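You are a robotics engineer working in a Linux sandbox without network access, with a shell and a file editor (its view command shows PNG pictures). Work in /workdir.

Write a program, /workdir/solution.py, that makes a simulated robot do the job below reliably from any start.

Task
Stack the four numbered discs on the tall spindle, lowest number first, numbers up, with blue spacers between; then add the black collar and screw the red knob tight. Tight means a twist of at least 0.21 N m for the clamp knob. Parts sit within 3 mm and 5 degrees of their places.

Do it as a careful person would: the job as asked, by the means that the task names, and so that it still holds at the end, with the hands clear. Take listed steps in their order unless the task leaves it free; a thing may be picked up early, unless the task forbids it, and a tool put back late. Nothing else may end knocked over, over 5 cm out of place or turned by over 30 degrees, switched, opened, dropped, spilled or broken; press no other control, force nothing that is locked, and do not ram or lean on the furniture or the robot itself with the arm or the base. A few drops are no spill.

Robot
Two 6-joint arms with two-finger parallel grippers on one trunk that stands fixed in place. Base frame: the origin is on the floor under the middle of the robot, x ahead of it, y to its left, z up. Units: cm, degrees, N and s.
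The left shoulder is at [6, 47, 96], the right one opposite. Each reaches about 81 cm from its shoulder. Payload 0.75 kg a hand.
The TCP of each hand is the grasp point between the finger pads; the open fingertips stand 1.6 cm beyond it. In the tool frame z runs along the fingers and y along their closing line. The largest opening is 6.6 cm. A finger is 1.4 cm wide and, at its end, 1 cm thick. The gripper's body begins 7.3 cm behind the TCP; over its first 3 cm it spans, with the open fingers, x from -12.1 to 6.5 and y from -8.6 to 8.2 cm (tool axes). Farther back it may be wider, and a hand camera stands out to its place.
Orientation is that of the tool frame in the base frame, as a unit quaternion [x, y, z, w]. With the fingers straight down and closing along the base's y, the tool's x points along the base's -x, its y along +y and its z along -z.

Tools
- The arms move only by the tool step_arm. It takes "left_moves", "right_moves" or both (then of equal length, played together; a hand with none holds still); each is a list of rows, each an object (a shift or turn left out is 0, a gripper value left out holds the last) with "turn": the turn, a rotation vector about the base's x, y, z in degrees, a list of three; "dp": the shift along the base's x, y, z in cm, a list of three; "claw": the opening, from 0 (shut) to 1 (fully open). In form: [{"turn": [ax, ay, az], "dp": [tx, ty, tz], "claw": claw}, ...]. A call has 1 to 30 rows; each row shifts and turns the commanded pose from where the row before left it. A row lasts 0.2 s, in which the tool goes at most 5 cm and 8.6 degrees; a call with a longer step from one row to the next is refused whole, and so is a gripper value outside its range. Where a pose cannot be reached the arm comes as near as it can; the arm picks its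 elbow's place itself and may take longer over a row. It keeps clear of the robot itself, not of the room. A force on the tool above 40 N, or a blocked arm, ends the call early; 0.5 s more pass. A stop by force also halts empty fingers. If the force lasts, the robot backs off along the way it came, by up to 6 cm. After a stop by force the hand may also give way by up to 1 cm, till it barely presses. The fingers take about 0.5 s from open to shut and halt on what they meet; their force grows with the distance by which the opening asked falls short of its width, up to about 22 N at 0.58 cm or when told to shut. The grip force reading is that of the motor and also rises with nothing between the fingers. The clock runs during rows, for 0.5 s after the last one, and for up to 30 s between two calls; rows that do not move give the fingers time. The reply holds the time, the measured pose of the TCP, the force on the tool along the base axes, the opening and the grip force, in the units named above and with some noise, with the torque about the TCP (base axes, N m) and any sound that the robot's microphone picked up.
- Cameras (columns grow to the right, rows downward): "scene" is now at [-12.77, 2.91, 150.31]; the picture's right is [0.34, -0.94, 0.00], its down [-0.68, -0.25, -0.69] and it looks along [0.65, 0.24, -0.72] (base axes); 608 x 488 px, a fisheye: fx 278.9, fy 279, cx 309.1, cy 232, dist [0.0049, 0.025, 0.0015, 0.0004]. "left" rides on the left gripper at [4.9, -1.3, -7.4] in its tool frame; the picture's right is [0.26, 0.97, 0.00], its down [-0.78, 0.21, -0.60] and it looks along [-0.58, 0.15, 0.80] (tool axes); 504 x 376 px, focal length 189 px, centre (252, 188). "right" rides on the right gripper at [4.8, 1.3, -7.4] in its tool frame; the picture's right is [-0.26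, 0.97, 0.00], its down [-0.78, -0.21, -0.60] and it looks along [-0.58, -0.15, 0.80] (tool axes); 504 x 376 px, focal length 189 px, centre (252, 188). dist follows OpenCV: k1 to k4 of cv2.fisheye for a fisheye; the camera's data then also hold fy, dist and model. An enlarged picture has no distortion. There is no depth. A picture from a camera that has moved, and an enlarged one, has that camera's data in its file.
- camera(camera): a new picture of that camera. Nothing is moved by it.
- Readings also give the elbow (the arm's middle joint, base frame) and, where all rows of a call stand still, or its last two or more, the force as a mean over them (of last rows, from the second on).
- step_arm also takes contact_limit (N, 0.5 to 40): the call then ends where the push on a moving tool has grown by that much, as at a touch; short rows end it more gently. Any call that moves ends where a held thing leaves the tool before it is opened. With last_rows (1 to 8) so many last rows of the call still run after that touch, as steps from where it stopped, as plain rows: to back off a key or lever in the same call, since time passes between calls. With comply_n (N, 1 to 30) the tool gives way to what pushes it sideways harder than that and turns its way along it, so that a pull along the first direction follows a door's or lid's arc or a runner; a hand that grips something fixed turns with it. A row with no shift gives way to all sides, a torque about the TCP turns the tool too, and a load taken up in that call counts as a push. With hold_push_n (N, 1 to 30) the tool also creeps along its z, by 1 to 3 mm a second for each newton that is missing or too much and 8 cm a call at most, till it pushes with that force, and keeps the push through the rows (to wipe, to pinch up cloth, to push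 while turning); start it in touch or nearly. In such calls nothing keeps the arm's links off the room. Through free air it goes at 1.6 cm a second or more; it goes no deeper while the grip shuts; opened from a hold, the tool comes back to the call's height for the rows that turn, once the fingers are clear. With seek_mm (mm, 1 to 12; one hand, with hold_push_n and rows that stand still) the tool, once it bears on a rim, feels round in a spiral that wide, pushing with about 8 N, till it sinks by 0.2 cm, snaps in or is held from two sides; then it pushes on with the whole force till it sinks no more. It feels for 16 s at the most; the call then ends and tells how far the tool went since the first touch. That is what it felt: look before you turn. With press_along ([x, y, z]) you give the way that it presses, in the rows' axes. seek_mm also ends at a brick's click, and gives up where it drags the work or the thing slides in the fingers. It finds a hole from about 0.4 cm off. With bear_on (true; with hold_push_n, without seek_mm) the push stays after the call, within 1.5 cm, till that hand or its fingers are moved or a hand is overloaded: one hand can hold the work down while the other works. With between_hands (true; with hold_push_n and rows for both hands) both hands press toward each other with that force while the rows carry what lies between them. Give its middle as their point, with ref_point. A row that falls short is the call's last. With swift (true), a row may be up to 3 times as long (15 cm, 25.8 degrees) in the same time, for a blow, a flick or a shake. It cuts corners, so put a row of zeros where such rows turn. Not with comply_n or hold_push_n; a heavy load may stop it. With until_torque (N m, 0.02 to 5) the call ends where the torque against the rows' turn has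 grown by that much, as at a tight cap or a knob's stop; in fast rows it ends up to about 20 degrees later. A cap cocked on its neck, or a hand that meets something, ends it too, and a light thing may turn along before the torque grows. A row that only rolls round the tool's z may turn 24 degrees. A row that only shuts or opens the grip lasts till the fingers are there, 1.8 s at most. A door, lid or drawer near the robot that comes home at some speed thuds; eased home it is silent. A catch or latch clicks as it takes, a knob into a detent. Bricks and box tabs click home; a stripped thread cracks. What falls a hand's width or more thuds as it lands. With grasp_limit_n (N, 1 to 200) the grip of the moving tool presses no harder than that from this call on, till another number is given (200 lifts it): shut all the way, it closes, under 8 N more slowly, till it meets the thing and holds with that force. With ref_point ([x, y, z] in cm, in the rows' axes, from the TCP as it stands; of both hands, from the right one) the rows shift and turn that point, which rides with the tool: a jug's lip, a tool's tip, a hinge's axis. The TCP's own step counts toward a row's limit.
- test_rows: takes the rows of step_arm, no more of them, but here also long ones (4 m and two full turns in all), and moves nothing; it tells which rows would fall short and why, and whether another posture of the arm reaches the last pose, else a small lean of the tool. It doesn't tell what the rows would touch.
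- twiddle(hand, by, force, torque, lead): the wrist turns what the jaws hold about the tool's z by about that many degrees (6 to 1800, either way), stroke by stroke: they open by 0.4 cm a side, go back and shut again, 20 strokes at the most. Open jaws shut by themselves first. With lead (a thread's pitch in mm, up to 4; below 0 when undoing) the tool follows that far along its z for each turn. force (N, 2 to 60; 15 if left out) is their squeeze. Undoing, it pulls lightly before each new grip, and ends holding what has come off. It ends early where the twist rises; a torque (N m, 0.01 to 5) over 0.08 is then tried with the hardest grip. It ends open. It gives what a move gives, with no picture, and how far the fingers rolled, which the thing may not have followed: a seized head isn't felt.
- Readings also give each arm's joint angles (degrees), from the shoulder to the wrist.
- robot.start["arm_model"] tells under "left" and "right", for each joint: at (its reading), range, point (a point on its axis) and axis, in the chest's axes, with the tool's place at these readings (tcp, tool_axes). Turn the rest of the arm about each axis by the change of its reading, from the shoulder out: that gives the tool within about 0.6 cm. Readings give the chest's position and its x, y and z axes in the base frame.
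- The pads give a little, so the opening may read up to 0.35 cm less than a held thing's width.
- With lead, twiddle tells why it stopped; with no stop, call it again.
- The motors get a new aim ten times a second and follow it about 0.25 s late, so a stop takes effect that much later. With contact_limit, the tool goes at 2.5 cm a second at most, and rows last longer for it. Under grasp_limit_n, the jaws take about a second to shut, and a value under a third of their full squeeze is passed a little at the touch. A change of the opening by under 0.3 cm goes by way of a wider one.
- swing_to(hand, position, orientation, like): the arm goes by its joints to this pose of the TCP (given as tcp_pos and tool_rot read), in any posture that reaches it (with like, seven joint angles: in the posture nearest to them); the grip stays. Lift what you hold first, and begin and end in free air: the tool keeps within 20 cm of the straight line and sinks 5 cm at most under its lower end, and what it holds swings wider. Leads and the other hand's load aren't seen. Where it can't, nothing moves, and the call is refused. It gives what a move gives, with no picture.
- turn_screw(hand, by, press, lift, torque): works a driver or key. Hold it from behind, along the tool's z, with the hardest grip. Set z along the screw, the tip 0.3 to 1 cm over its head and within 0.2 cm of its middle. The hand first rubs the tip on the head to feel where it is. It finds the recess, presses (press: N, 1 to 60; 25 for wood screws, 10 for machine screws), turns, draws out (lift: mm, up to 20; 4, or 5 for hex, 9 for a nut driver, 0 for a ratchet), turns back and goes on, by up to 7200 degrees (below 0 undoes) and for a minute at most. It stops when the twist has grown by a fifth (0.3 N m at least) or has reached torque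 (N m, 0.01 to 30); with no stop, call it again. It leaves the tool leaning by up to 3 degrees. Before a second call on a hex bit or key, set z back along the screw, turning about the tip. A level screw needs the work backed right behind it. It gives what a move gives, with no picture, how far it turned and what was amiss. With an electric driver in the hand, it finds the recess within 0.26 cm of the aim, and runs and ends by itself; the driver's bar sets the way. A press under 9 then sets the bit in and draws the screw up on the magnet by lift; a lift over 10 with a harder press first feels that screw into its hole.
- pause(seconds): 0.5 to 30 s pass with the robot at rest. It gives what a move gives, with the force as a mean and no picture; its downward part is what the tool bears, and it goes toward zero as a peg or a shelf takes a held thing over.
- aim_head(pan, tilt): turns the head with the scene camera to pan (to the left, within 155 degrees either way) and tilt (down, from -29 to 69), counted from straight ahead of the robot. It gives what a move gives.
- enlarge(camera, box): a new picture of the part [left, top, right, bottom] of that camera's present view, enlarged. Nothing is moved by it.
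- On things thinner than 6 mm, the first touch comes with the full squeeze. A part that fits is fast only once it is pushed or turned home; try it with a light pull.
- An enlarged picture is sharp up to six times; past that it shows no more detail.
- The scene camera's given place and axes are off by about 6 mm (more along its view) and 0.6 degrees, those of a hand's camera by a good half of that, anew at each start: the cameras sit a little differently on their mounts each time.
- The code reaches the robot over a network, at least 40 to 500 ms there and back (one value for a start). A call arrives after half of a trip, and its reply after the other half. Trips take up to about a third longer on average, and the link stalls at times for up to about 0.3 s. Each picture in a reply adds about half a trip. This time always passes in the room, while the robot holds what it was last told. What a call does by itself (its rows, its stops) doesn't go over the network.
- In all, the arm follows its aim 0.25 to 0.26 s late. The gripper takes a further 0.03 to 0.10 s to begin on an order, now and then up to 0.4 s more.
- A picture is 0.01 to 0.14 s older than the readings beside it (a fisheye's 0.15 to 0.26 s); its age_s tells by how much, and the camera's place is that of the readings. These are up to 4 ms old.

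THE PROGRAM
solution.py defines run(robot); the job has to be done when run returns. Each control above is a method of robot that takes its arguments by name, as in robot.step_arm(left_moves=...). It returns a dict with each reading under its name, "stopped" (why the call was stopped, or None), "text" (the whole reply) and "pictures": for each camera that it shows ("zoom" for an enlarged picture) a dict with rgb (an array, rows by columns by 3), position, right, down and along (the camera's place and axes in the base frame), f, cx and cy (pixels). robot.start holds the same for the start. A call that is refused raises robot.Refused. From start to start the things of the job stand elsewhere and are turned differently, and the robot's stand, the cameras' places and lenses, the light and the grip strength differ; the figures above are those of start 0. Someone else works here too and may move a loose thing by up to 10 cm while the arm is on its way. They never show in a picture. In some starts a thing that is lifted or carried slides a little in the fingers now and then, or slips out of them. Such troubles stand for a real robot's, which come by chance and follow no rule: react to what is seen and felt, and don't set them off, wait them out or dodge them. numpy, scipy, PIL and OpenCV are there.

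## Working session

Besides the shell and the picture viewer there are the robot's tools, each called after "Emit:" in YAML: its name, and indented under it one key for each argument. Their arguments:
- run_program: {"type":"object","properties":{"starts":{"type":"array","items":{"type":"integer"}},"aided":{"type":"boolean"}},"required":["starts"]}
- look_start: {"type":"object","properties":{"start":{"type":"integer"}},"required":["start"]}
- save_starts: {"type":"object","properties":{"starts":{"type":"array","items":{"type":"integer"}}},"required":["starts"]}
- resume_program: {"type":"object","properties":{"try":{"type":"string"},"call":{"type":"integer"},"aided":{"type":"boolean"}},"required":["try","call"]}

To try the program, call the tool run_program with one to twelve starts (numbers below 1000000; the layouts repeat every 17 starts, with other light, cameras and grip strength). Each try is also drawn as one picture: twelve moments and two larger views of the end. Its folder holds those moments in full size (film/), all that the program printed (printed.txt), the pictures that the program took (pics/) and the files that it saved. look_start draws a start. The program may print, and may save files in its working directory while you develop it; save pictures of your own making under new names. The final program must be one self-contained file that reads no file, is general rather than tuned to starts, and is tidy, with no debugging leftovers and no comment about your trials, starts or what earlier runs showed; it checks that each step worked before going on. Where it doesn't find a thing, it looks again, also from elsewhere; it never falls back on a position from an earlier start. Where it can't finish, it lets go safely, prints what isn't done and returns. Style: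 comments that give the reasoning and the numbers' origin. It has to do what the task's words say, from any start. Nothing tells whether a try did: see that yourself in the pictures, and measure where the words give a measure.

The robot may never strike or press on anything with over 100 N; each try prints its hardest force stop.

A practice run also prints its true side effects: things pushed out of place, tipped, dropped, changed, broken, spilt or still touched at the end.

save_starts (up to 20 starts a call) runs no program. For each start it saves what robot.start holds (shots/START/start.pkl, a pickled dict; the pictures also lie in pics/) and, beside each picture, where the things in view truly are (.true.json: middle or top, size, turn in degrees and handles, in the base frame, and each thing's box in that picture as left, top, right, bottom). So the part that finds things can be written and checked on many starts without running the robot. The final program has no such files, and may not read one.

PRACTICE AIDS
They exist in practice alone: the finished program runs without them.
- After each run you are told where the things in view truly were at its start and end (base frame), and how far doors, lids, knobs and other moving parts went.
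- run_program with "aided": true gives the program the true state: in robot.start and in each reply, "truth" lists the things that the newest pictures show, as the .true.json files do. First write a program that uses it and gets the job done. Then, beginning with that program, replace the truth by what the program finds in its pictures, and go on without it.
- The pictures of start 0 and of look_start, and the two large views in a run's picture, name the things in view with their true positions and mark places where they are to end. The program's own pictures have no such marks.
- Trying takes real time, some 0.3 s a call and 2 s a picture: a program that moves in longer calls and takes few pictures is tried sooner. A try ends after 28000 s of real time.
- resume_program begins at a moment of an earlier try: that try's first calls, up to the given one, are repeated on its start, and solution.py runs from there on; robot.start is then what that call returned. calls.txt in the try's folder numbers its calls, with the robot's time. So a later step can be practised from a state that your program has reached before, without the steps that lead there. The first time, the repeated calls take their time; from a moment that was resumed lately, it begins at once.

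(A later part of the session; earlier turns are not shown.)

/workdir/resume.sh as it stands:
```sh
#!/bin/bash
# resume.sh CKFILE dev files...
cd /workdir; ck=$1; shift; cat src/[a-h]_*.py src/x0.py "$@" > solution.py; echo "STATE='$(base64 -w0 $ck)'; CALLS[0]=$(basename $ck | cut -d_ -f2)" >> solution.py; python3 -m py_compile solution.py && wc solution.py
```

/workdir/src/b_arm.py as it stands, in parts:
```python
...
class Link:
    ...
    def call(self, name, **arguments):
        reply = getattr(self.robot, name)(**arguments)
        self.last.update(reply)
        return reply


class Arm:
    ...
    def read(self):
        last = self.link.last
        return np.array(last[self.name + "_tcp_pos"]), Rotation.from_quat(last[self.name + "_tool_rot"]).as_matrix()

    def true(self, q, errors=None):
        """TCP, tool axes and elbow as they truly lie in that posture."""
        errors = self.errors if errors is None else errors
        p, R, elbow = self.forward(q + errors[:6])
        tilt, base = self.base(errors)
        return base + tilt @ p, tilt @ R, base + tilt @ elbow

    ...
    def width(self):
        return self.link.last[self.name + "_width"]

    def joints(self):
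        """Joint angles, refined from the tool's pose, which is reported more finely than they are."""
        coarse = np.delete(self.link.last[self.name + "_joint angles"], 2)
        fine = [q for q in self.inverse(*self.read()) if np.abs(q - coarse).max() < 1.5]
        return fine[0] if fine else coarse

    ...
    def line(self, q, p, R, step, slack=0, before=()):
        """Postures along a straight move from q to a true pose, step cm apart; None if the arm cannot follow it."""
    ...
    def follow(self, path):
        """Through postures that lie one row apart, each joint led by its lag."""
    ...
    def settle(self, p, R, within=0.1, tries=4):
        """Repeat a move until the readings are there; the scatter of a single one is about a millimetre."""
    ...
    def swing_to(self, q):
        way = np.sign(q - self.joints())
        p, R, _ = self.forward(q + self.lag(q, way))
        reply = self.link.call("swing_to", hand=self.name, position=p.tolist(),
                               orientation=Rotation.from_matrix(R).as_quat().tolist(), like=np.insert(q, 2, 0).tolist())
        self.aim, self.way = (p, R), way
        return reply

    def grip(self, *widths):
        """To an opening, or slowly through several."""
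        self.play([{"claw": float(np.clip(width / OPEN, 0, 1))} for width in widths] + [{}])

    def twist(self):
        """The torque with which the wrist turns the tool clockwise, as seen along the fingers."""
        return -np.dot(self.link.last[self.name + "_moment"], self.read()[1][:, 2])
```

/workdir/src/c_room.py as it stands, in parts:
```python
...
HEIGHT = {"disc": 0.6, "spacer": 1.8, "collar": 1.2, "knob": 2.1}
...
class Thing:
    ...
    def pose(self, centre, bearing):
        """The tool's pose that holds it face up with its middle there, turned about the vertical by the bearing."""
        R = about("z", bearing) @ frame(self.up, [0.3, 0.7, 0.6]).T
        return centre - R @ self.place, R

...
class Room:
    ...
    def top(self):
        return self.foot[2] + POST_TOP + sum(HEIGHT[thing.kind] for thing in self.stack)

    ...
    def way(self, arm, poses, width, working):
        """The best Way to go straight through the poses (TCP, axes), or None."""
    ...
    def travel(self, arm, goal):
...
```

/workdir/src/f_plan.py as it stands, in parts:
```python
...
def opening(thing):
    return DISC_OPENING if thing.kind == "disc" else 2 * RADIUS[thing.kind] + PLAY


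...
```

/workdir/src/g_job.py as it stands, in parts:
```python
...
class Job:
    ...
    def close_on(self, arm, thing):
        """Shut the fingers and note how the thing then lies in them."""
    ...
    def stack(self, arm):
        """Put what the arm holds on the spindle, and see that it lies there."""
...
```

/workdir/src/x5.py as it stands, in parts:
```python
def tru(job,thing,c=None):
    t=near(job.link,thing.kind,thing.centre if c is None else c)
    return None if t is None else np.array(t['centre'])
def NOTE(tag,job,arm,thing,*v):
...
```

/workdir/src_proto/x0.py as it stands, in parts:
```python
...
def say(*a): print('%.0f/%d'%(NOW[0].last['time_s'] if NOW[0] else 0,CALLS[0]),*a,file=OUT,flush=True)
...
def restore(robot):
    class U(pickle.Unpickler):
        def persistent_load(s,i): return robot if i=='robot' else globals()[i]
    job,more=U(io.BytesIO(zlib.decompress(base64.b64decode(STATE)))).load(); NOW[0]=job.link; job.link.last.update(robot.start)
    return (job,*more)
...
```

```bash
cd /workdir; grep -v -e ' step ' -e ' twist ' runs/019_start53/log.txt | cut -c1-210 | head -150
```

```text
5/6 foot [ 33.25 -10.5   80.  ] [-0.11  0.29 -0.06  0.44  0.06 -0.05]
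5/9 survey spacer[ 29.02 -25.67] spacer[ 29.03 -31.87] knob[ 34.53 -34.41] spacer[ 29.24 -17.2 ]
53/27 calib right 8 [-1.13 -0.2  -0.04  3.5   1.91 -1.21 -0.16  0.09  0.18 -0.02 -0.09 -0.02  0.99 -0.43 -0.12  0.26 -0.04] spacer[ 29.02 -25.67] spacer[ 29.03 -31.87] knob[ 34.53 -34.41] spacer[ 29.24 -17.2 ] 
85/45 calib left 8 [ 0.39 -0.11  0.12 -1.18  1.93 -1.15  0.4  -0.03 -0.02  0.52 -0.12  0.01  1.22 -0.12  0.05  0.25 -0.19] spacer[ 29.02 -25.67] spacer[ 29.03 -31.87] knob[ 34.53 -34.41] spacer[ 29.24 -17.2 ] c
85/52 survey spacer[ 29.02 -25.66] spacer[ 29.03 -31.86] knob[ 34.53 -34.4 ] spacer[ 29.24 -17.2 ] collar[37.11  3.17]
85/52 plan right disc 21 (np.float64(5.4768560670903135), array([ 52.81,  54.22,  22.1 ,   5.61,  90.34, -35.81]))
103/57 closed right disc 21 0.56 [ 0.09 -0.    4.23]
106/58 rod right disc 21 (np.float64(2.2782285140964085), array([ 26.35,  40.45,  82.62,  73.11, 107.24, -33.85]))
112/62   measure disc [ 0.85 49.   18.   60.  ] [ 33.29 -10.53  96.6 ] vs guess [0.08 0.04 0.  ] err [0.39 0.07 0.1 ]
112/62 in_hand True [0.01 0.   4.2 ] [-0.  1. -0.] 0.56
119/69 cross right disc 21 [0.03 0.02 0.14]
136/80   measure disc [ 0.76 47.   16.   60.  ] [ 33.27 -10.46  85.86] vs guess [0.02 0.04 0.09] err [0.37 0.04 0.06]
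136/80 seated None disc 21 0.061
136/81   measure spacer [0.01] None vs guess None err None
136/81 seated None spacer None
136/84 survey spacer[ 29.02 -25.66] spacer[ 29.03 -31.86] knob[ 34.53 -34.41] spacer[ 29.23 -17.2 ] collar[37.11  3.17]
136/84 plan right spacer 15 2.923 [ 47.82   3.52 122.56  10.45  41.87 131.12]
147/87   measure spacer [ 0.92 59.   60.  ] [ 29.17 -17.26  80.91] vs guess [-0.04 -0.04  0.01] err [0.47 0.04 0.01]
150/89   measure spacer [ 0.98 53.   60.  ] [ 29.18 -17.25  80.91] vs guess [0.03 0.03 0.01] err [0.48 0.05 0.01]
153/93   measure spacer [ 0.95 54.   60.  ] [ 29.2  -17.25  80.88] vs guess [ 0.04  0.01 -0.04] err [ 0.5   0.05 -0.02]
155/94 closed right spacer 3.03 [-0.   -0.    1.07]
157/95 rod right spacer (np.float64(1.0725494224433947), array([ 51.69,  10.82,  88.53,   5.79,  67.54, 141.7 ]))
161/99   measure spacer [ 0.96 56.   60.  ] [ 33.38 -10.36  97.34] vs guess [ 0.01 -0.01 -0.05] err [ 0.38 -0.06 -0.06]
161/99 in_hand True [-0.02  0.01  1.12] [ 0.25 -0.   -0.97] 3.03
166/104 cross right spacer [ 0.02 -0.04  0.25]
170/110   measure spacer [ 0.94 56.   60.  ] [ 33.26 -10.55  97.6 ] vs guess [-0.01  0.01  0.03] err [ 0.36 -0.05 -0.  ]
170/110 in_hand True [-0.01  0.    1.09] [ 0.25 -0.   -0.97] 3.03
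176/116 cross right spacer [ 0.17 -0.03  0.18]
181/122   measure spacer [ 0.95 57.   60.  ] [ 33.27 -10.37  97.47] vs guess [0.03 0.   0.  ] err [ 0.37 -0.07 -0.03]
181/122 in_hand True [-0.    0.03  1.09] [ 0.25 -0.   -0.97] 3.03
185/126 cross right spacer [-0.06 -0.08  0.19]
189/131   measure spacer [ 0.93 56.   60.  ] [ 33.26 -10.52  97.5 ] vs guess [-0.02  0.   -0.04] err [ 0.36 -0.02 -0.1 ]
189/131 in_hand True [-0.01  0.02  1.13] [ 0.25 -0.   -0.97] 3.03
195/137 cross right spacer [-0.02 -0.04  0.29]
199/143   measure spacer [ 0.93 57.   60.  ] [ 33.23 -10.49  97.56] vs guess [-0.   -0.01  0.08] err [ 0.33  0.01 -0.04]
199/143 in_hand True [0.   0.01 1.06] [ 0.25 -0.   -0.97] 3.03
205/149 cross right spacer [-0.06 -0.02  0.19]
220/159   measure spacer [ 0.7 55.  60. ] [ 33.34 -10.4   86.96] vs guess [ 0.09  0.1  -0.01] err [ 0.54  0.1  -0.04]
220/159 seated None spacer -0.037
220/162 survey spacer[ 29.02 -25.67] spacer[ 29.03 -31.86] knob[ 34.53 -34.4 ] collar[37.11  3.17]
220/162 plan left disc 22 (np.float64(5.6320877358368095), array([ 51.92,   5.91, 100.11,   1.5 ,  71.95, -36.63]))
233/166 closed left disc 22 0.58 [-0.01 -0.    4.12]
238/169 take right disc 22 (np.float64(3.9113486997727396), array([ 40.37,  -3.97,  94.66,  44.4 ,  56.85, -64.05]))
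246/174 closed right disc 22 0.57 [0.03 0.   4.14]
251/177 rod right disc 22 (np.float64(2.2118189625854723), array([ 24.16,  31.31, 100.49,  79.38,  95.81, -40.58]))
256/181   measure disc [ 0.88 44.   18.   60.  ] [ 33.06 -10.43  96.69] vs guess [-0.15  0.12  0.  ] err [0.46 0.07 0.09]
256/181 in_hand True [0.09 0.   4.32] [0. 1. 0.] 0.57
263/188 cross right disc 22 [-0.02 -0.01  0.3 ]
280/199   measure disc [ 0.82 44.   16.   60.  ] [ 33.26 -10.46  88.29] vs guess [0.01 0.04 0.11] err [0.36 0.14 0.09]
280/199 seated None disc 22 0.089
280/200   measure spacer [0.] None vs guess None err None
280/200 seated None spacer None
280/203 survey spacer[ 29.02 -25.66] spacer[ 29.03 -31.87] knob[ 34.53 -34.41] collar[37.11  3.17]
280/203 plan right spacer 0 4.023 [ 45.86   0.94 123.97  -3.69  53.63 -50.76]
289/206   measure spacer [ 0.93 52.   60.  ] [ 28.92 -25.74  80.92] vs guess [-0.08 -0.05  0.03] err [ 0.42 -0.04  0.02]
291/208   measure spacer [ 0.98 56.   60.  ] [ 28.91 -25.74  80.91] vs guess [ 0.01  0.02 -0.01] err [ 0.41 -0.04  0.01]
294/211   measure spacer [ 1. 59. 60.] [ 28.94 -25.75  80.92] vs guess [0.05 0.01 0.  ] err [ 0.44 -0.05  0.02]
295/212 closed right spacer 3.04 [ 0.08 -0.    0.9 ]
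298/213 rod right spacer (np.float64(2.062460918244372), array([ 55.82,  19.41,  75.09,  -3.55,  83.94, -55.97]))
302/217   measure spacer [ 0.98 59.   60.  ] [ 33.17 -10.48  97.09] vs guess [ 0.03  0.04 -0.09] err [ 0.37 -0.08 -0.01]
302/217 in_hand True [ 0.05 -0.04  0.99] [-0.01 -0.   -1.  ] 3.04
306/220 cross right spacer [ 0.02 -0.13  0.03]
310/226   measure spacer [ 1. 59. 60.] [ 33.3  -10.43  97.5 ] vs guess [-0.01  0.01  0.04] err [ 0.4  -0.03 -0.  ]
310/226 in_hand True [ 0.04 -0.04  0.95] [-0.01 -0.   -1.  ] 3.04
317/233 cross right spacer [-0.05  0.06  0.29]
331/243   measure spacer [ 0.8 58.  60. ] [ 33.3  -10.44  89.34] vs guess [ 0.05  0.06 -0.03] err [ 0.5   0.06 -0.06]
331/243 seated None spacer -0.057
331/246 survey spacer[ 29.03 -31.87] knob[ 34.53 -34.41] collar[37.11  3.17]
331/246 plan right disc 23 (np.float64(5.632087735836809), array([ 66.56,  48.98,  30.62,  -3.58,  98.98, -23.38]))
346/254 closed right disc 23 0.55 [0.12 0.   4.18]
348/255 rod right disc 23 (np.float64(2.3342713040491514), array([ 26.42,  40.61,  82.61,  73.36, 107.33, -33.73]))
354/259   measure disc [ 0.88 48.   18.   60.  ] [ 33.32 -10.53  96.5 ] vs guess [ 0.08  0.   -0.  ] err [ 0.42  0.07 -0.  ]
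354/259 in_hand True [ 0.06 -0.    4.12] [0. 1. 0.] 0.55
361/266 cross right disc 23 [-0.01  0.01  0.26]
377/277   measure disc [ 0.82 51.   15.   60.  ] [ 33.17 -10.48  90.65] vs guess [-0.08  0.02  0.08] err [0.37 0.12 0.05]
377/277 seated None disc 23 0.053
377/278   measure spacer [0.01] None vs guess None err None
377/278 seated None spacer None
377/281 survey spacer[ 29.03 -31.86] knob[ 34.53 -34.41] collar[37.22  3.29]
377/281 plan right spacer 0 3.352 [ 36.45  -5.93 132.04  -3.74  52.39  44.86]
385/284   measure spacer [ 0.92 53.   60.  ] [ 28.91 -31.94  80.9 ] vs guess [-0.1  -0.06  0.  ] err [ 0.41 -0.04 -0.  ]
387/286   measure spacer [ 0.91 54.   60.  ] [ 28.94 -31.94  80.87] vs guess [ 0.05  0.03 -0.03] err [ 0.44 -0.04 -0.03]
392/292   measure spacer [ 0.91 51.   60.  ] [ 28.97 -31.93  80.86] vs guess [ 0.06  0.03 -0.01] err [ 0.47 -0.03 -0.04]
394/293 closed right spacer 3.04 [ 0.04 -0.    1.01]
396/294 rod right spacer (np.float64(2.0644019301496277), array([55.71, 19.41, 74.89, -3.55, 84.2 , 48.96]))
400/298   measure spacer [ 0.97 54.   60.  ] [ 33.19 -10.33  97.15] vs guess [ 0.04  0.04 -0.06] err [ 0.39 -0.03 -0.05]
400/298 in_hand True [-0.    0.04  1.06] [ 0.02  0.   -1.  ] 3.04
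407/305 cross right spacer [ 0.04 -0.05  0.15]
419/315   measure spacer [ 0.67 52.   60.  ] [ 33.32 -10.39  91.73] vs guess [ 0.07  0.11 -0.04] err [ 0.52  0.11 -0.07]
419/315 seated None spacer -0.067
419/318 survey knob[ 34.53 -34.4 ] collar[37.22  3.29]
419/318 plan right disc 24 (np.float64(4.392715565131734), array([ 53.55,  54.48,  36.68,  32.7 ,  50.15, -49.44]))
435/325 closed right disc 24 0.59 [-0.05  0.    4.17]
437/326 rod right disc 24 (np.float64(2.3334087076784655), array([ 26.37,  40.41,  82.98,  73.19, 107.42, -33.84]))
443/330   measure disc [ 0.89 47.   18.   60.  ] [ 33.49 -10.42  96.81] vs guess [ 0.2   0.04 -0.  ] err [0.49 0.08 0.01]
443/330 in_hand True [-0.21 -0.    4.05] [0. 1. 0.] 0.59
449/337 cross right disc 24 [0.01 0.04 0.24]
464/348   measure disc [ 0.8 49.  14.  60. ] [ 33.21 -10.47  93.02] vs guess [-0.04  0.03  0.04] err [0.41 0.03 0.02]
464/348 seated None disc 24 0.017
464/349   measure collar [0.31] None vs guess None err None
464/349 seated None collar None
464/352 survey knob[ 34.53 -34.4 ] collar[37.22  3.29]
464/352 plan right collar 15 1.556 [ 67.19  54.72  36.77 -18.49  85.45 -94.81]
474/356   measure collar [ 0.49 51.   16.   60.  ] [37.15  3.14 80.65] vs guess [-0.05 -0.13  0.05] err [ 0.45 -0.06  0.05]
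477/358   measure collar [ 0.53 55.   13.   60.  ] [37.16  3.17 80.65] vs guess [0.03 0.05 0.  ] err [ 0.46 -0.03  0.05]
482/364   measure collar [ 0.7 54.  12.  60. ] [37.15  3.14 80.62] vs guess [ 0.01 -0.   -0.03] err [ 0.45 -0.06  0.02]
483/365 closed right collar 4.26 [0.15 0.   1.28]
486/366 rod right collar (np.float64(2.660002191756713), array([ 62.7 ,  19.59,  76.08, -18.14,  84.03, -83.82]))
490/370   measure collar [ 0.52 32.    5.   60.  ] [ 33.29 -10.4   97.51] vs guess [0.11 0.01 0.  ] err [ 0.49 -0.1   0.11]
490/370 in_hand True [ 0.23 -0.07  1.3 ] [ 0.28 -0.   -0.96] 4.26
495/375 cross right collar [ 0.04 -0.04  0.18]
506/385   measure collar [ 0.7 49.   5.  60. ] [ 33.3  -10.44  93.83] vs guess [ 0.05  0.06 -0.04] err [ 0.5   0.06 -0.07]
506/385 seated None collar -0.07
506/386   measure knob [0.] None vs guess None err None
506/386 seated None knob None
506/389 survey knob[ 34.53 -34.41]
506/389 plan right knob 0 11.517 [ 26.53   0.03 125.02  -3.77  53.43   4.96]
514/392   measure knob [ 0.99 47.   60.  ] [ 34.42 -34.45  81.04] vs guess [-0.09 -0.02 -0.01] err [ 0.42 -0.05  0.04]
516/394   measure knob [ 0.99 46.   60.  ] [ 34.43 -34.46  81.05] vs guess [0.03 0.01 0.01] err [ 0.43 -0.06  0.05]
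518/397   measure knob [ 1. 48. 60.] [ 34.43 -34.47  81.05] vs guess [0.02 0.01 0.  ] err [ 0.43 -0.07  0.05]
521/398 closed right knob 3.06 [ 0.04 -0.    0.83]
523/399 rod right knob (np.float64(2.0638771610770497), array([55.85, 19.4 , 74.95, -3.78, 84.1 ,  4.1 ]))
527/403   measure knob [ 1. 48. 60.] [ 33.23 -10.38  97.46] vs guess [ 0.01  0.05 -0.1 ] err [ 0.43 -0.08 -0.04]
527/403 in_hand True [-0.    0.02  0.93] [-0.02 -0.   -1.  ] 3.06
534/410 cross right knob [-0.09  0.01  0.09]
538/415   measure knob [ 0.99 50.   60.  ] [ 33.24 -10.57  97.43] vs guess [ 0.02 -0.01  0.05] err [ 0.34 -0.07  0.03]
538/415 in_hand True [-0.01 -0.    0.88] [-0.03 -0.   -1.  ] 3.06
542/419 cross right knob [-0.01  0.04  0.22]
551/428   measure knob [ 0.94 52.   60.  ] [ 33.29 -10.46  96.01] vs guess [0.04 0.04 0.04] err [0.49 0.04 0.01]
551/428 seated None knob 0.014
551/428 stroke right knob 48 [  55.77   20.36   80.67   -3.62   77.52 -148.94] [ 55.77  20.36  80.67  -3.62  77.52 133.06]
559/432 closed right knob 3.06 [ 0.01 -0.    0.59]
589/447 closed right knob 3.03 [ 0.08 -0.    0.84]
619/461 closed right knob 3.08 [-0.03 -0.    0.89]
650/476 closed right knob 3.06 [-0.06 -0.    0.69]
679/490 closed right knob 3.07 [-0.09 -0.    0.77]
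709/504 closed right knob 3.02 [-0.05 -0.    0.83]
738/518 closed right knob 3.05 [-0.02 -0.    0.87]
768/532 closed right knob 3.07 [-0.   -0.    0.87]
816/562 closed right knob 3.04 [ 0.03 -0.    0.9 ]
842/581 STOPPED pause stopped (right hand): the force on the tool passed its limit at 43 N (the readings are from after the stop); the commanded pose is now the measured on
844/583 STOPPED step_arm stopped in row 1 (right hand): the held thing left the tool; the commanded pose is now the measured one
846/585 PRINT the right arm was stopped (stopped in row 1 (right hand): the held thing left the tool; the commanded pose is now the measured one); trying again
850/587 stroke right knob 48 [  55.77   20.36   80.67   -3.62   77.52 -148.94] [ 55.77  20.36  80.67  -3.62  77.52 133.06]
857/591 closed right knob 3.06 [-0.08 -0.    0.77]
865/596 STOPPED step_arm stopped in row 3 (right hand): the force on the tool passed its limit at 55 N (the readings are from after the stop); the commanded pose is now the me
867/598 PRINT the right arm was stopped (stopped in row 3 (right hand): the force on the tool passed its limit at 55 N (the readings are from after the stop); the commanded pose is now the measured one); trying
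871/600 stroke right knob 48 [  55.77   20.36   80.67   -3.62   77.52 -148.94] [ 55.77  20.36  80.67  -3.62  77.52 133.06]
878/604 closed right knob 3.04 [-0.04 -0.    0.7 ]
887/609 STOPPED step_arm stopped in row 3 (right hand): the force on the tool passed its limit at 57 N (the readings are from after the stop); the commanded pose is now the me
```

```bash
cd /workdir && for n in 52 53 57; do echo $n; grep -e ' twist ' -e 'closed right knob' -e STOPPED -e stroke -e cpu runs/019_start$n/log.txt | awk '/twist/{printf "%s ",$5;next}{print ""; print substr($0,1,150)}'; done
```

```text
52

535/330 closed right knob 3.09 [-0.03  0.    0.7 ]

560/349 stroke right knob 48 [  41.97    6.72   99.71    3.57   76.35 -146.89] [ 41.97   6.72  99.71   3.57  76.35 135.11]

570/354 closed right knob 3.03 [0.  0.  0.8]
0.0 -0.003 -0.002 -0.044 -0.013 0.009 -0.012 -0.027 -0.04 -0.025 
604/369 closed right knob 3.08 [0.06 0.   0.75]
-0.018 -0.007 0.028 -0.035 0.027 0.011 -0.01 -0.003 -0.009 -0.035 
637/384 closed right knob 3.05 [0.03 0.   0.73]
0.012 -0.011 0.001 -0.013 0.024 0.04 0.016 0.006 -0.03 -0.008 
670/398 closed right knob 3.03 [0.03 0.   0.86]
-0.022 -0.013 -0.013 -0.04 0.05 0.027 0.032 -0.029 -0.037 0.05 
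704/413 closed right knob 3.05 [0.02 0.   0.72]
0.009 -0.009 -0.016 0.001 -0.002 0.044 0.019 -0.022 -0.016 0.001 
737/427 closed right knob 3.07 [0.02 0.   0.82]
-0.015 -0.011 -0.013 0.011 0.017 -0.012 0.01 0.01 -0.027 -0.008 
769/441 closed right knob 3.03 [0.03 0.   0.85]
0.05 -0.031 0.012 0.019 -0.013 -0.002 -0.008 0.038 -0.004 0.037 
804/456 closed right knob 3.05 [-0.02  0.    0.81]
-0.034 -0.003 0.029 0.101 0.087 0.147 0.038 0.09 0.163 0.232 
858/486 closed right knob 3.07 [0.01 0.   0.88]
0.196 0.139 0.143 0.25 0.202 0.105 0.256 0.215 0.15 0.243 
947/541 closed right knob 3.06 [0.08 0.   0.85]
0.232 0.248 0.238 0.184 0.234 0.248 0.148 0.208 0.244 0.107 
1037/596 closed right knob 3.08 [0.09 0.   0.77]
0.2 0.096 0.297 0.16 0.129 0.205 0.235 0.171 0.203 0.253 
1130/654 closed right knob 3.05 [0.01 0.   0.76]
0.281 0.215 0.148 0.241 0.223 0.113 0.193 0.232 0.119 0.316 
1220/710 closed right knob 3.06 [0.05 0.   0.87]
0.112 0.317 0.171 0.108 0.294 0.244 0.213 0.286 0.335 
1293/758 cpu 85.744938507
53

521/398 closed right knob 3.06 [ 0.04 -0.    0.83]

551/428 stroke right knob 48 [  55.77   20.36   80.67   -3.62   77.52 -148.94] [ 55.77  20.36  80.67  -3.62  77.52 133.06]

559/432 closed right knob 3.06 [ 0.01 -0.    0.59]
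0.0 0.007 0.019 0.059 0.029 0.001 -0.046 0.006 0.037 -0.026 
589/447 closed right knob 3.03 [ 0.08 -0.    0.84]
0.01 -0.016 -0.028 -0.006 0.018 0.024 -0.003 -0.022 -0.004 0.01 
619/461 closed right knob 3.08 [-0.03 -0.    0.89]
0.004 0.008 0.028 0.029 -0.007 0.037 0.021 0.034 0.002 -0.005 
650/476 closed right knob 3.06 [-0.06 -0.    0.69]
-0.05 0.026 0.012 0.014 0.014 0.019 0.037 -0.003 0.015 0.038 
679/490 closed right knob 3.07 [-0.09 -0.    0.77]
0.024 0.011 0.04 0.014 0.032 0.015 0.007 -0.003 0.033 -0.01 
709/504 closed right knob 3.02 [-0.05 -0.    0.83]
0.028 -0.032 0.004 0.007 0.03 0.046 0.034 0.048 0.039 -0.037 
738/518 closed right knob 3.05 [-0.02 -0.    0.87]
0.062 0.047 0.006 0.035 0.024 0.019 -0.02 0.034 -0.027 -0.016 
768/532 closed right knob 3.07 [-0.   -0.    0.87]
-0.014 0.018 0.033 0.062 0.051 0.079 0.057 0.136 0.242 0.225 
816/562 closed right knob 3.04 [ 0.03 -0.    0.9 ]
0.211 0.277 0.153 
842/581 STOPPED pause stopped (right hand): the force on the tool passed its limit at 43 N (the readings are from after the stop); the commanded pose 
0.17 
844/583 STOPPED step_arm stopped in row 1 (right hand): the held thing left the tool; the commanded pose is now the measured one

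850/587 stroke right knob 48 [  55.77   20.36   80.67   -3.62   77.52 -148.94] [ 55.77  20.36  80.67  -3.62  77.52 133.06]

857/591 closed right knob 3.06 [-0.08 -0.    0.77]
0.0 0.127 -0.03 0.067 
865/596 STOPPED step_arm stopped in row 3 (right hand): the force on the tool passed its limit at 55 N (the readings are from after the stop); the com

871/600 stroke right knob 48 [  55.77   20.36   80.67   -3.62   77.52 -148.94] [ 55.77  20.36  80.67  -3.62  77.52 133.06]

878/604 closed right knob 3.04 [-0.04 -0.    0.7 ]
0.0 0.143 -0.028 0.051 
887/609 STOPPED step_arm stopped in row 3 (right hand): the force on the tool passed its limit at 57 N (the readings are from after the stop); the com

893/613 stroke right knob 48 [  55.77   20.36   80.67   -3.62   77.52 -148.94] [ 55.77  20.36  80.67  -3.62  77.52 133.06]

900/617 closed right knob 3.05 [ 0.01 -0.    0.71]
0.0 0.134 -0.057 0.065 
908/622 STOPPED step_arm stopped in row 4 (right hand): the force on the tool passed its limit at 57 N (the readings are from after the stop); the com

914/626 stroke right knob 48 [  55.77   20.36   80.67   -3.62   77.52 -148.94] [ 55.77  20.36  80.67  -3.62  77.52 133.06]

921/630 closed right knob 3.04 [-0.05 -0.    0.66]
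0.0 0.147 0.019 -0.093 
929/635 STOPPED step_arm stopped in row 4 (right hand): the force on the tool passed its limit at 57 N (the readings are from after the stop); the com

936/639 cpu 81.695403238
57

761/481 closed right knob 3.04 [ 0.07 -0.    0.86]

800/510 stroke right knob 48 [  45.28   33.12   59.5     0.1    84.81 -146.24] [ 45.28  33.12  59.5    0.1   84.81 135.76]

813/517 closed right knob 3.03 [0.03 0.   0.68]
0.0 0.019 0.0 0.013 -0.017 -0.03 0.019 -0.02 0.005 0.019 
847/531 closed right knob 3.03 [-0.    0.    0.63]
-0.031 -0.013 0.013 -0.001 -0.011 -0.037 0.028 -0.039 0.0 -0.025 
885/548 closed right knob 3.06 [0.01 0.   0.82]
0.003 -0.017 0.005 0.005 0.011 -0.012 0.029 0.028 0.002 -0.013 
924/566 closed right knob 3.09 [-0.01  0.    0.88]
0.027 0.012 0.021 0.013 0.05 0.007 0.002 -0.03 -0.032 0.014 
961/582 closed right knob 3.04 [0.09 0.   0.73]
-0.016 -0.004 -0.018 -0.034 -0.014 0.016 -0.015 0.028 0.016 0.002 
995/596 closed right knob 3.09 [0.09 0.   0.78]
-0.02 -0.018 0.004 -0.016 0.017 0.007 -0.019 0.014 -0.044 -0.014 
1029/610 closed right knob 3.04 [0.08 0.   0.81]
-0.007 -0.024 -0.015 -0.005 -0.005 0.011 -0.003 0.016 0.022 -0.001 
1064/625 closed right knob 3.1 [-0.03  0.    0.8 ]
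0.019 -0.022 0.016 0.006 0.032 0.052 0.053 0.13 0.028 0.073 
1113/649 closed right knob 3.04 [0.01 0.   0.75]
0.174 0.137 0.12 0.186 0.24 0.152 0.11 0.23 0.213 0.176 
1210/706 closed right knob 3.02 [0.1  0.   0.89]
0.129 0.231 0.274 0.191 0.152 0.254 0.257 0.17 0.147 0.196 
1304/761 closed right knob 3.05 [0.   0.   0.76]
0.298 0.191 0.338 
1335/779 cpu 82.455802796
```

```bash
cd /workdir && ls runs/019_start52/*.pkl && cat > src/x6.py <<'E'
def yaw(job):
    r=job.link.call('camera',camera='scene'); t=[t for t in r['truth'] if 'knob' in t['name']]
    return {k:v for k,v in t[0].items() if k not in('name','box','size')} if t else None
def run(robot):
  try:
    job,=restore(robot); room=job.room; knob=room.stack[-1]
    knob.centre[2] = room.top() - HEIGHT["knob"] / 2 + 0.2
    arm, stroke = job.planner.stroke(knob)
    p, R, _ = arm.true(stroke[0]); way = room.way(arm, [(p - 5 * R[:, 2], R), (p, R)], opening(knob), knob)
    arm.grip(opening(knob)); room.travel(arm, arm.line(stroke[0], *way.poses[0], 2.0)[-1])
    stroke=stroke[:31]; say(yaw(job)); stops=0
    for n in range(19):
        arm.settle(p, R, 0.12); job.close_on(arm, knob); arm.held=None
        rows=[]; play=arm.play; arm.play=rows.extend; q0=arm.joints(); arm.follow(stroke); arm.play=play
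        r=job.link.call('step_arm',until_torque=[.15,.2,.23,.26,.29,.32,.35][stops],**{arm.name+'_moves':rows})
        say('stroke',n,'rolled %.0f'%(arm.joints()-q0)[5],'twist %.2f'%arm.twist(),r[arm.name+'_contact_force'],arm.width(),r[arm.name+'_gripper_force'],arm.pose()[0]-p,yaw(job))
        if r['stopped']: say(r['text'][:400]); stops+=1; arm.aim=arm.read()
        arm.grip(opening(knob)); say('  open',yaw(job))
        if r['stopped']: arm.swing_to(arm.joints())
        elif stops: break
        if stops==7: break
        k=int(np.argmin([np.abs(q-arm.joints()).max() for q in stroke]))
        arm.follow([arm.joints()]+stroke[:k+1][::-1])
  except Exception: say(traceback.format_exc())
E
./resume.sh runs/019_start52/ck_*_tighten.pkl src/x5.py src/x6.py
```

```text
runs/019_start52/ck_110_add_discdisc22.pkl
runs/019_start52/ck_142_add_partspacer.pkl
runs/019_start52/ck_185_add_discdisc23.pkl
runs/019_start52/ck_216_add_partspacer.pkl
runs/019_start52/ck_251_add_discdisc24.pkl
runs/019_start52/ck_285_add_partcollar.pkl
runs/019_start52/ck_318_add_partknob.pkl
runs/019_start52/ck_349_tighten.pkl
runs/019_start52/ck_48_add_discdisc21.pkl
runs/019_start52/ck_48_make_room.pkl
runs/019_start52/ck_77_add_partspacer.pkl
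runs/019_start52/meas.pkl
  1617   9999 109113 solution.py
```

Emit:
resume_program:
  try: "019_start52"
  call: 349
  aided: true

```text
start 52: the program ran to its end; ended at 879 s after 141 calls; force stops 0; side effects: none; picture: runs/020_start52/film.png
truly, at the start (base frame, cm): numbered disc middle [41.8, -6.7, 85.8], turned -90.0 degrees; spacer middle [32.7, -30.6, 80.9], turned 106.0 degrees; numbered disc middle [29.8, 6.8, 85.8], turned -90.0 degrees; spacer middle [28.5, -35.7, 80.9], turned -90.0 degrees; numbered disc middle [29.8, -6.7, 85.8], turned -90.0 degrees; spacer middle [28.5, -41.9, 80.9], turned -90.0 degrees; numbered disc middle [41.8, 6.8, 85.8], turned -90.0 degrees; clamp collar middle [42.7, -41.7, 80.6], turned -171.0 degrees; clamp knob middle [39.4, -33.3, 81.0], turned -138.0 degrees
truly, at the end (base frame, cm): numbered disc middle [32.8, -20.6, 85.8], turned -180.0 degrees; numbered disc middle [32.8, -20.6, 88.2], turned -164.0 degrees; numbered disc middle [32.9, -20.5, 90.6], turned -179.0 degrees; numbered disc middle [32.7, -20.5, 93.0], turned -126.0 degrees; clamp collar middle [32.8, -20.5, 93.9], turned -142.0 degrees; clamp knob middle [32.8, -20.5, 95.5], turned 162.0 degrees
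truly, parts that move: green button slides from 0 (shut) to 4 (open) mm: -0 at the start, -0 to -0 on the way, -0 at the end; enter key slides from 0 (shut) to 1 (open) mm: -0 at the start, -0 to -0 on the way, -0 at the end
```

```bash
cd /workdir && grep -v -e closed runs/020_start52/log.txt | sed "s/'centre'//; s/'turn'//" | cut -c1-330
```

```text
555/352 {: [32.8, -20.5, 96.0], 'yaw': -123.0, 'tilt': 0, 'foot_top_z': [94.9, 97.0]}
567/356 stroke 0 rolled 180 twist 0.06 [5.7, 4.7, 6.3] 3.06 32.9 [-0.15  0.02 -0.06] {: [32.8, -20.5, 96.0], 'yaw': 57.0, 'tilt': 0, 'foot_top_z': [94.9, 97.0]}
569/358   open {: [32.8, -20.5, 96.0], 'yaw': 57.0, 'tilt': 0, 'foot_top_z': [94.9, 97.0]}
589/363 stroke 1 rolled 180 twist 0.04 [1.3, 0.9, 0.4] 3.06 33.1 [-0.07  0.04  0.03] {: [32.8, -20.5, 95.9], 'yaw': -121.0, 'tilt': 0, 'foot_top_z': [94.9, 97.0]}
590/365   open {: [32.8, -20.5, 95.9], 'yaw': -121.0, 'tilt': 0, 'foot_top_z': [94.9, 97.0]}
613/374 stroke 2 rolled 180 twist 0.05 [-2.4, -2.6, -2.5] 3.05 33.0 [-0.13  0.03  0.02] {: [32.8, -20.5, 95.9], 'yaw': 60.0, 'tilt': 0, 'foot_top_z': [94.8, 96.9]}
614/376   open {: [32.8, -20.5, 95.9], 'yaw': 60.0, 'tilt': 0, 'foot_top_z': [94.8, 96.9]}
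636/381 stroke 3 rolled 180 twist 0.05 [2.3, 3.2, 2.4] 3.02 32.5 [-0.14  0.01  0.05] {: [32.8, -20.5, 95.8], 'yaw': -118.0, 'tilt': 0, 'foot_top_z': [94.8, 96.9]}
638/383   open {: [32.8, -20.5, 95.8], 'yaw': -118.0, 'tilt': 0, 'foot_top_z': [94.8, 96.9]}
658/388 stroke 4 rolled 180 twist 0.06 [0.3, 0.2, -0.4] 3.04 33.3 [-0.13  0.01  0.05] {: [32.8, -20.5, 95.8], 'yaw': 63.0, 'tilt': 0, 'foot_top_z': [94.7, 96.9]}
660/390   open {: [32.8, -20.5, 95.8], 'yaw': 63.0, 'tilt': 0, 'foot_top_z': [94.7, 96.8]}
681/395 stroke 5 rolled 180 twist 0.04 [-1.5, -2.2, -0.5] 3.07 32.9 [-0.14  0.03  0.02] {: [32.8, -20.5, 95.8], 'yaw': -117.0, 'tilt': 0, 'foot_top_z': [94.7, 96.8]}
683/397   open {: [32.8, -20.5, 95.8], 'yaw': -117.0, 'tilt': 0, 'foot_top_z': [94.7, 96.8]}
700/402 stroke 6 rolled 180 twist 0.04 [-1.0, -2.4, -0.5] 3.04 33.3 [-0.14  0.03  0.05] {: [32.8, -20.5, 95.7], 'yaw': 63.0, 'tilt': 0, 'foot_top_z': [94.7, 96.8]}
702/404   open {: [32.8, -20.5, 95.7], 'yaw': 63.0, 'tilt': 0, 'foot_top_z': [94.7, 96.8]}
719/409 stroke 7 rolled 180 twist 0.05 [-1.4, -0.8, -0.4] 3.06 33.7 [-0.15  0.02  0.05] {: [32.8, -20.5, 95.7], 'yaw': -117.0, 'tilt': 0, 'foot_top_z': [94.6, 96.7]}
721/411   open {: [32.8, -20.5, 95.7], 'yaw': -117.0, 'tilt': 0, 'foot_top_z': [94.6, 96.7]}
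742/416 stroke 8 rolled 180 twist 0.06 [-2.9, -2.8, 0.8] 3.04 32.5 [-0.13  0.01  0.08] {: [32.8, -20.5, 95.6], 'yaw': 64.0, 'tilt': 0, 'foot_top_z': [94.6, 96.7]}
744/418   open {: [32.8, -20.5, 95.6], 'yaw': 64.0, 'tilt': 0, 'foot_top_z': [94.6, 96.7]}
765/423 stroke 9 rolled 180 twist 0.06 [-1.2, -1.8, 1.3] 3.05 33.2 [-0.11  0.04  0.08] {: [32.8, -20.5, 95.6], 'yaw': -116.0, 'tilt': 0, 'foot_top_z': [94.5, 96.7]}
767/425   open {: [32.8, -20.5, 95.6], 'yaw': -116.0, 'tilt': 0, 'foot_top_z': [94.5, 96.6]}
785/431 stroke 10 rolled 180 twist 0.02 [0.0, 0.1, -2.7] 3.07 33.3 [-0.17  0.01 -0.16] {: [32.8, -20.5, 95.6], 'yaw': 64.0, 'tilt': 0, 'foot_top_z': [94.5, 96.6]}
787/433   open {: [32.8, -20.5, 95.6], 'yaw': 64.0, 'tilt': 0, 'foot_top_z': [94.5, 96.6]}
807/438 stroke 11 rolled 179 twist 0.17 [-2.4, -1.4, 0.3] 3.04 33.4 [-0.16  0.02 -0.07] {: [32.8, -20.5, 95.5], 'yaw': -114.0, 'tilt': 0, 'foot_top_z': [94.5, 96.6]}
809/440   open {: [32.8, -20.5, 95.5], 'yaw': -114.0, 'tilt': 0, 'foot_top_z': [94.5, 96.6]}
822/444 STOPPED step_arm stopped in row 4 (right hand): the torque grew by the amount asked; the commanded pose is now the measured one
822/445 stroke 12 rolled 20 twist -0.25 [4.1, 4.6, 5.8] 3.03 33.2 [-0.01 -0.    0.  ] {: [32.8, -20.5, 95.5], 'yaw': -134.0, 'tilt': 0, 'foot_top_z': [94.5, 96.6]}
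822/445 time_s: 821.5
left_tcp_pos: [18.11, 47.1, 110.32]
left_tool_rot: [0.0, 0.996, 0.002, 0.09]
left_contact_force: [0.0, -0.5, 0.1]
left_moment: [0.01, 0.01, 0.0]
left_width: 6.6
left_gripper_force: 0.1
left_joint angles: [-0.1, -51.0, 0.0, 120.6, -0.2, 100.1, -0.1]
left_elbow: [-13.74, 46.94, 119.34]
right_tcp_pos: [32.87, -21.2, 96.67]
right_tool_rot: [0.994, -0.104, -0.038, -0.002]
right_contact_fo
824/447   open {: [32.8, -20.5, 95.5], 'yaw': -134.0, 'tilt': 0, 'foot_top_z': [94.5, 96.6]}
830/451 STOPPED step_arm stopped in row 3 (right hand): the torque grew by the amount asked; the commanded pose is now the measured one
830/452 stroke 13 rolled 13 twist -0.27 [1.2, 1.4, 0.2] 3.07 33.0 [-0.01  0.    0.  ] {: [32.8, -20.5, 95.5], 'yaw': -147.0, 'tilt': 0, 'foot_top_z': [94.5, 96.6]}
830/452 time_s: 830.5
left_tcp_pos: [18.11, 47.1, 110.32]
left_tool_rot: [0.0, 0.996, 0.002, 0.09]
left_contact_force: [-0.3, -0.4, 0.5]
left_moment: [-0.02, -0.03, -0.05]
left_width: 6.6
left_gripper_force: 0.1
left_joint angles: [-0.1, -51.0, 0.0, 120.6, -0.2, 100.1, -0.1]
left_elbow: [-13.74, 46.94, 119.34]
right_tcp_pos: [32.87, -21.19, 96.67]
right_tool_rot: [0.998, -0.046, -0.039, -0.006]
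right_cont
833/454   open {: [32.8, -20.5, 95.5], 'yaw': -147.0, 'tilt': 0, 'foot_top_z': [94.5, 96.6]}
839/458 STOPPED step_arm stopped in row 3 (right hand): the torque grew by the amount asked; the commanded pose is now the measured one
839/459 stroke 14 rolled 8 twist -0.32 [3.1, 3.3, 4.0] 3.05 32.3 [-0.01  0.    0.01] {: [32.8, -20.5, 95.5], 'yaw': -155.0, 'tilt': 0, 'foot_top_z': [94.5, 96.6]}
839/459 time_s: 838.8
left_tcp_pos: [18.11, 47.1, 110.32]
left_tool_rot: [0.0, 0.996, 0.002, 0.09]
left_contact_force: [-0.4, 0.9, 0.4]
left_moment: [0.02, -0.02, 0.01]
left_width: 6.6
left_gripper_force: 0.1
left_joint angles: [-0.1, -51.0, 0.0, 120.6, -0.2, 100.1, -0.1]
left_elbow: [-13.74, 46.94, 119.34]
right_tcp_pos: [32.87, -21.19, 96.68]
right_tool_rot: [0.999, -0.004, -0.038, -0.007]
right_contact
841/461   open {: [32.8, -20.5, 95.5], 'yaw': -155.0, 'tilt': 0, 'foot_top_z': [94.5, 96.6]}
847/465 STOPPED step_arm stopped in row 3 (right hand): the torque grew by the amount asked; the commanded pose is now the measured one
847/466 stroke 15 rolled 13 twist -0.27 [1.1, 1.6, 2.3] 3.05 32.9 [ 0.01 -0.    0.05] {: [32.8, -20.5, 95.5], 'yaw': -168.0, 'tilt': 0, 'foot_top_z': [94.5, 96.6]}
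847/466 time_s: 847.2
left_tcp_pos: [18.11, 47.1, 110.32]
left_tool_rot: [0.0, 0.996, 0.002, 0.09]
left_contact_force: [-0.4, 0.5, -0.1]
left_moment: [0.01, -0.03, 0.01]
left_width: 6.6
left_gripper_force: 0.0
left_joint angles: [-0.1, -51.0, 0.0, 120.6, -0.2, 100.1, -0.1]
left_elbow: [-13.74, 46.94, 119.34]
right_tcp_pos: [32.89, -21.19, 96.72]
right_tool_rot: [0.998, -0.045, -0.04, -0.007]
right_contact
849/468   open {: [32.8, -20.5, 95.5], 'yaw': -168.0, 'tilt': 0, 'foot_top_z': [94.5, 96.6]}
855/472 STOPPED step_arm stopped in row 3 (right hand): the torque grew by the amount asked; the commanded pose is now the measured one
855/473 stroke 16 rolled 11 twist -0.36 [-0.3, 2.1, 1.2] 3.01 33.1 [-0.02  0.01  0.08] {: [32.8, -20.5, 95.5], 'yaw': -172.0, 'tilt': 0, 'foot_top_z': [94.5, 96.6]}
855/473 time_s: 855.4
left_tcp_pos: [18.11, 47.1, 110.32]
left_tool_rot: [0.0, 0.996, 0.002, 0.09]
left_contact_force: [0.2, -0.1, -0.3]
left_moment: [-0.02, 0.0, -0.01]
left_width: 6.6
left_gripper_force: 0.0
left_joint angles: [-0.1, -51.0, 0.0, 120.6, -0.2, 100.1, -0.1]
left_elbow: [-13.74, 46.94, 119.34]
right_tcp_pos: [32.86, -21.18, 96.75]
right_tool_rot: [0.999, -0.027, -0.039, -0.007]
right_contac
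857/475   open {: [32.8, -20.5, 95.5], 'yaw': -172.0, 'tilt': 0, 'foot_top_z': [94.5, 96.6]}
864/479 STOPPED step_arm stopped in row 4 (right hand): the torque grew by the amount asked; the commanded pose is now the measured one
864/480 stroke 17 rolled 18 twist -0.39 [4.0, 4.3, 6.6] 3.05 33.2 [-0.04  0.02  0.11] {: [32.8, -20.5, 95.5], 'yaw': -178.0, 'tilt': 0, 'foot_top_z': [94.5, 96.6]}
864/480 time_s: 864.3
left_tcp_pos: [18.11, 47.1, 110.32]
left_tool_rot: [0.0, 0.996, 0.002, 0.09]
left_contact_force: [0.0, 0.3, -0.7]
left_moment: [-0.03, 0.01, -0.01]
left_width: 6.6
left_gripper_force: 0.1
left_joint angles: [-0.1, -51.0, 0.0, 120.6, -0.2, 100.1, -0.1]
left_elbow: [-13.74, 46.94, 119.34]
right_tcp_pos: [32.84, -21.18, 96.77]
right_tool_rot: [0.996, -0.084, -0.037, -0.003]
right_contac
866/482   open {: [32.8, -20.5, 95.5], 'yaw': -177.0, 'tilt': 0, 'foot_top_z': [94.5, 96.6]}
875/486 STOPPED step_arm stopped in row 8 (right hand): the torque grew by the amount asked; the commanded pose is now the measured one
875/487 stroke 18 rolled 39 twist -0.35 [2.6, 3.4, 4.4] 3.04 32.1 [-0.02 -0.01  0.12] {: [32.8, -20.5, 95.5], 'yaw': 162.0, 'tilt': 0, 'foot_top_z': [94.5, 96.6]}
875/487 time_s: 875.1
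left_tcp_pos: [18.11, 47.1, 110.32]
left_tool_rot: [0.0, 0.996, 0.002, 0.09]
left_contact_force: [-0.3, 0.6, -0.5]
left_moment: [0.0, -0.01, -0.02]
left_width: 6.6
left_gripper_force: 0.1
left_joint angles: [-0.1, -51.0, 0.0, 120.6, -0.2, 100.1, -0.1]
left_elbow: [-13.74, 46.94, 119.34]
right_tcp_pos: [32.86, -21.21, 96.78]
right_tool_rot: [0.963, -0.267, -0.037, 0.004]
right_contact
877/489   open {: [32.8, -20.5, 95.5], 'yaw': 162.0, 'tilt': 0, 'foot_top_z': [94.5, 96.6]}
```

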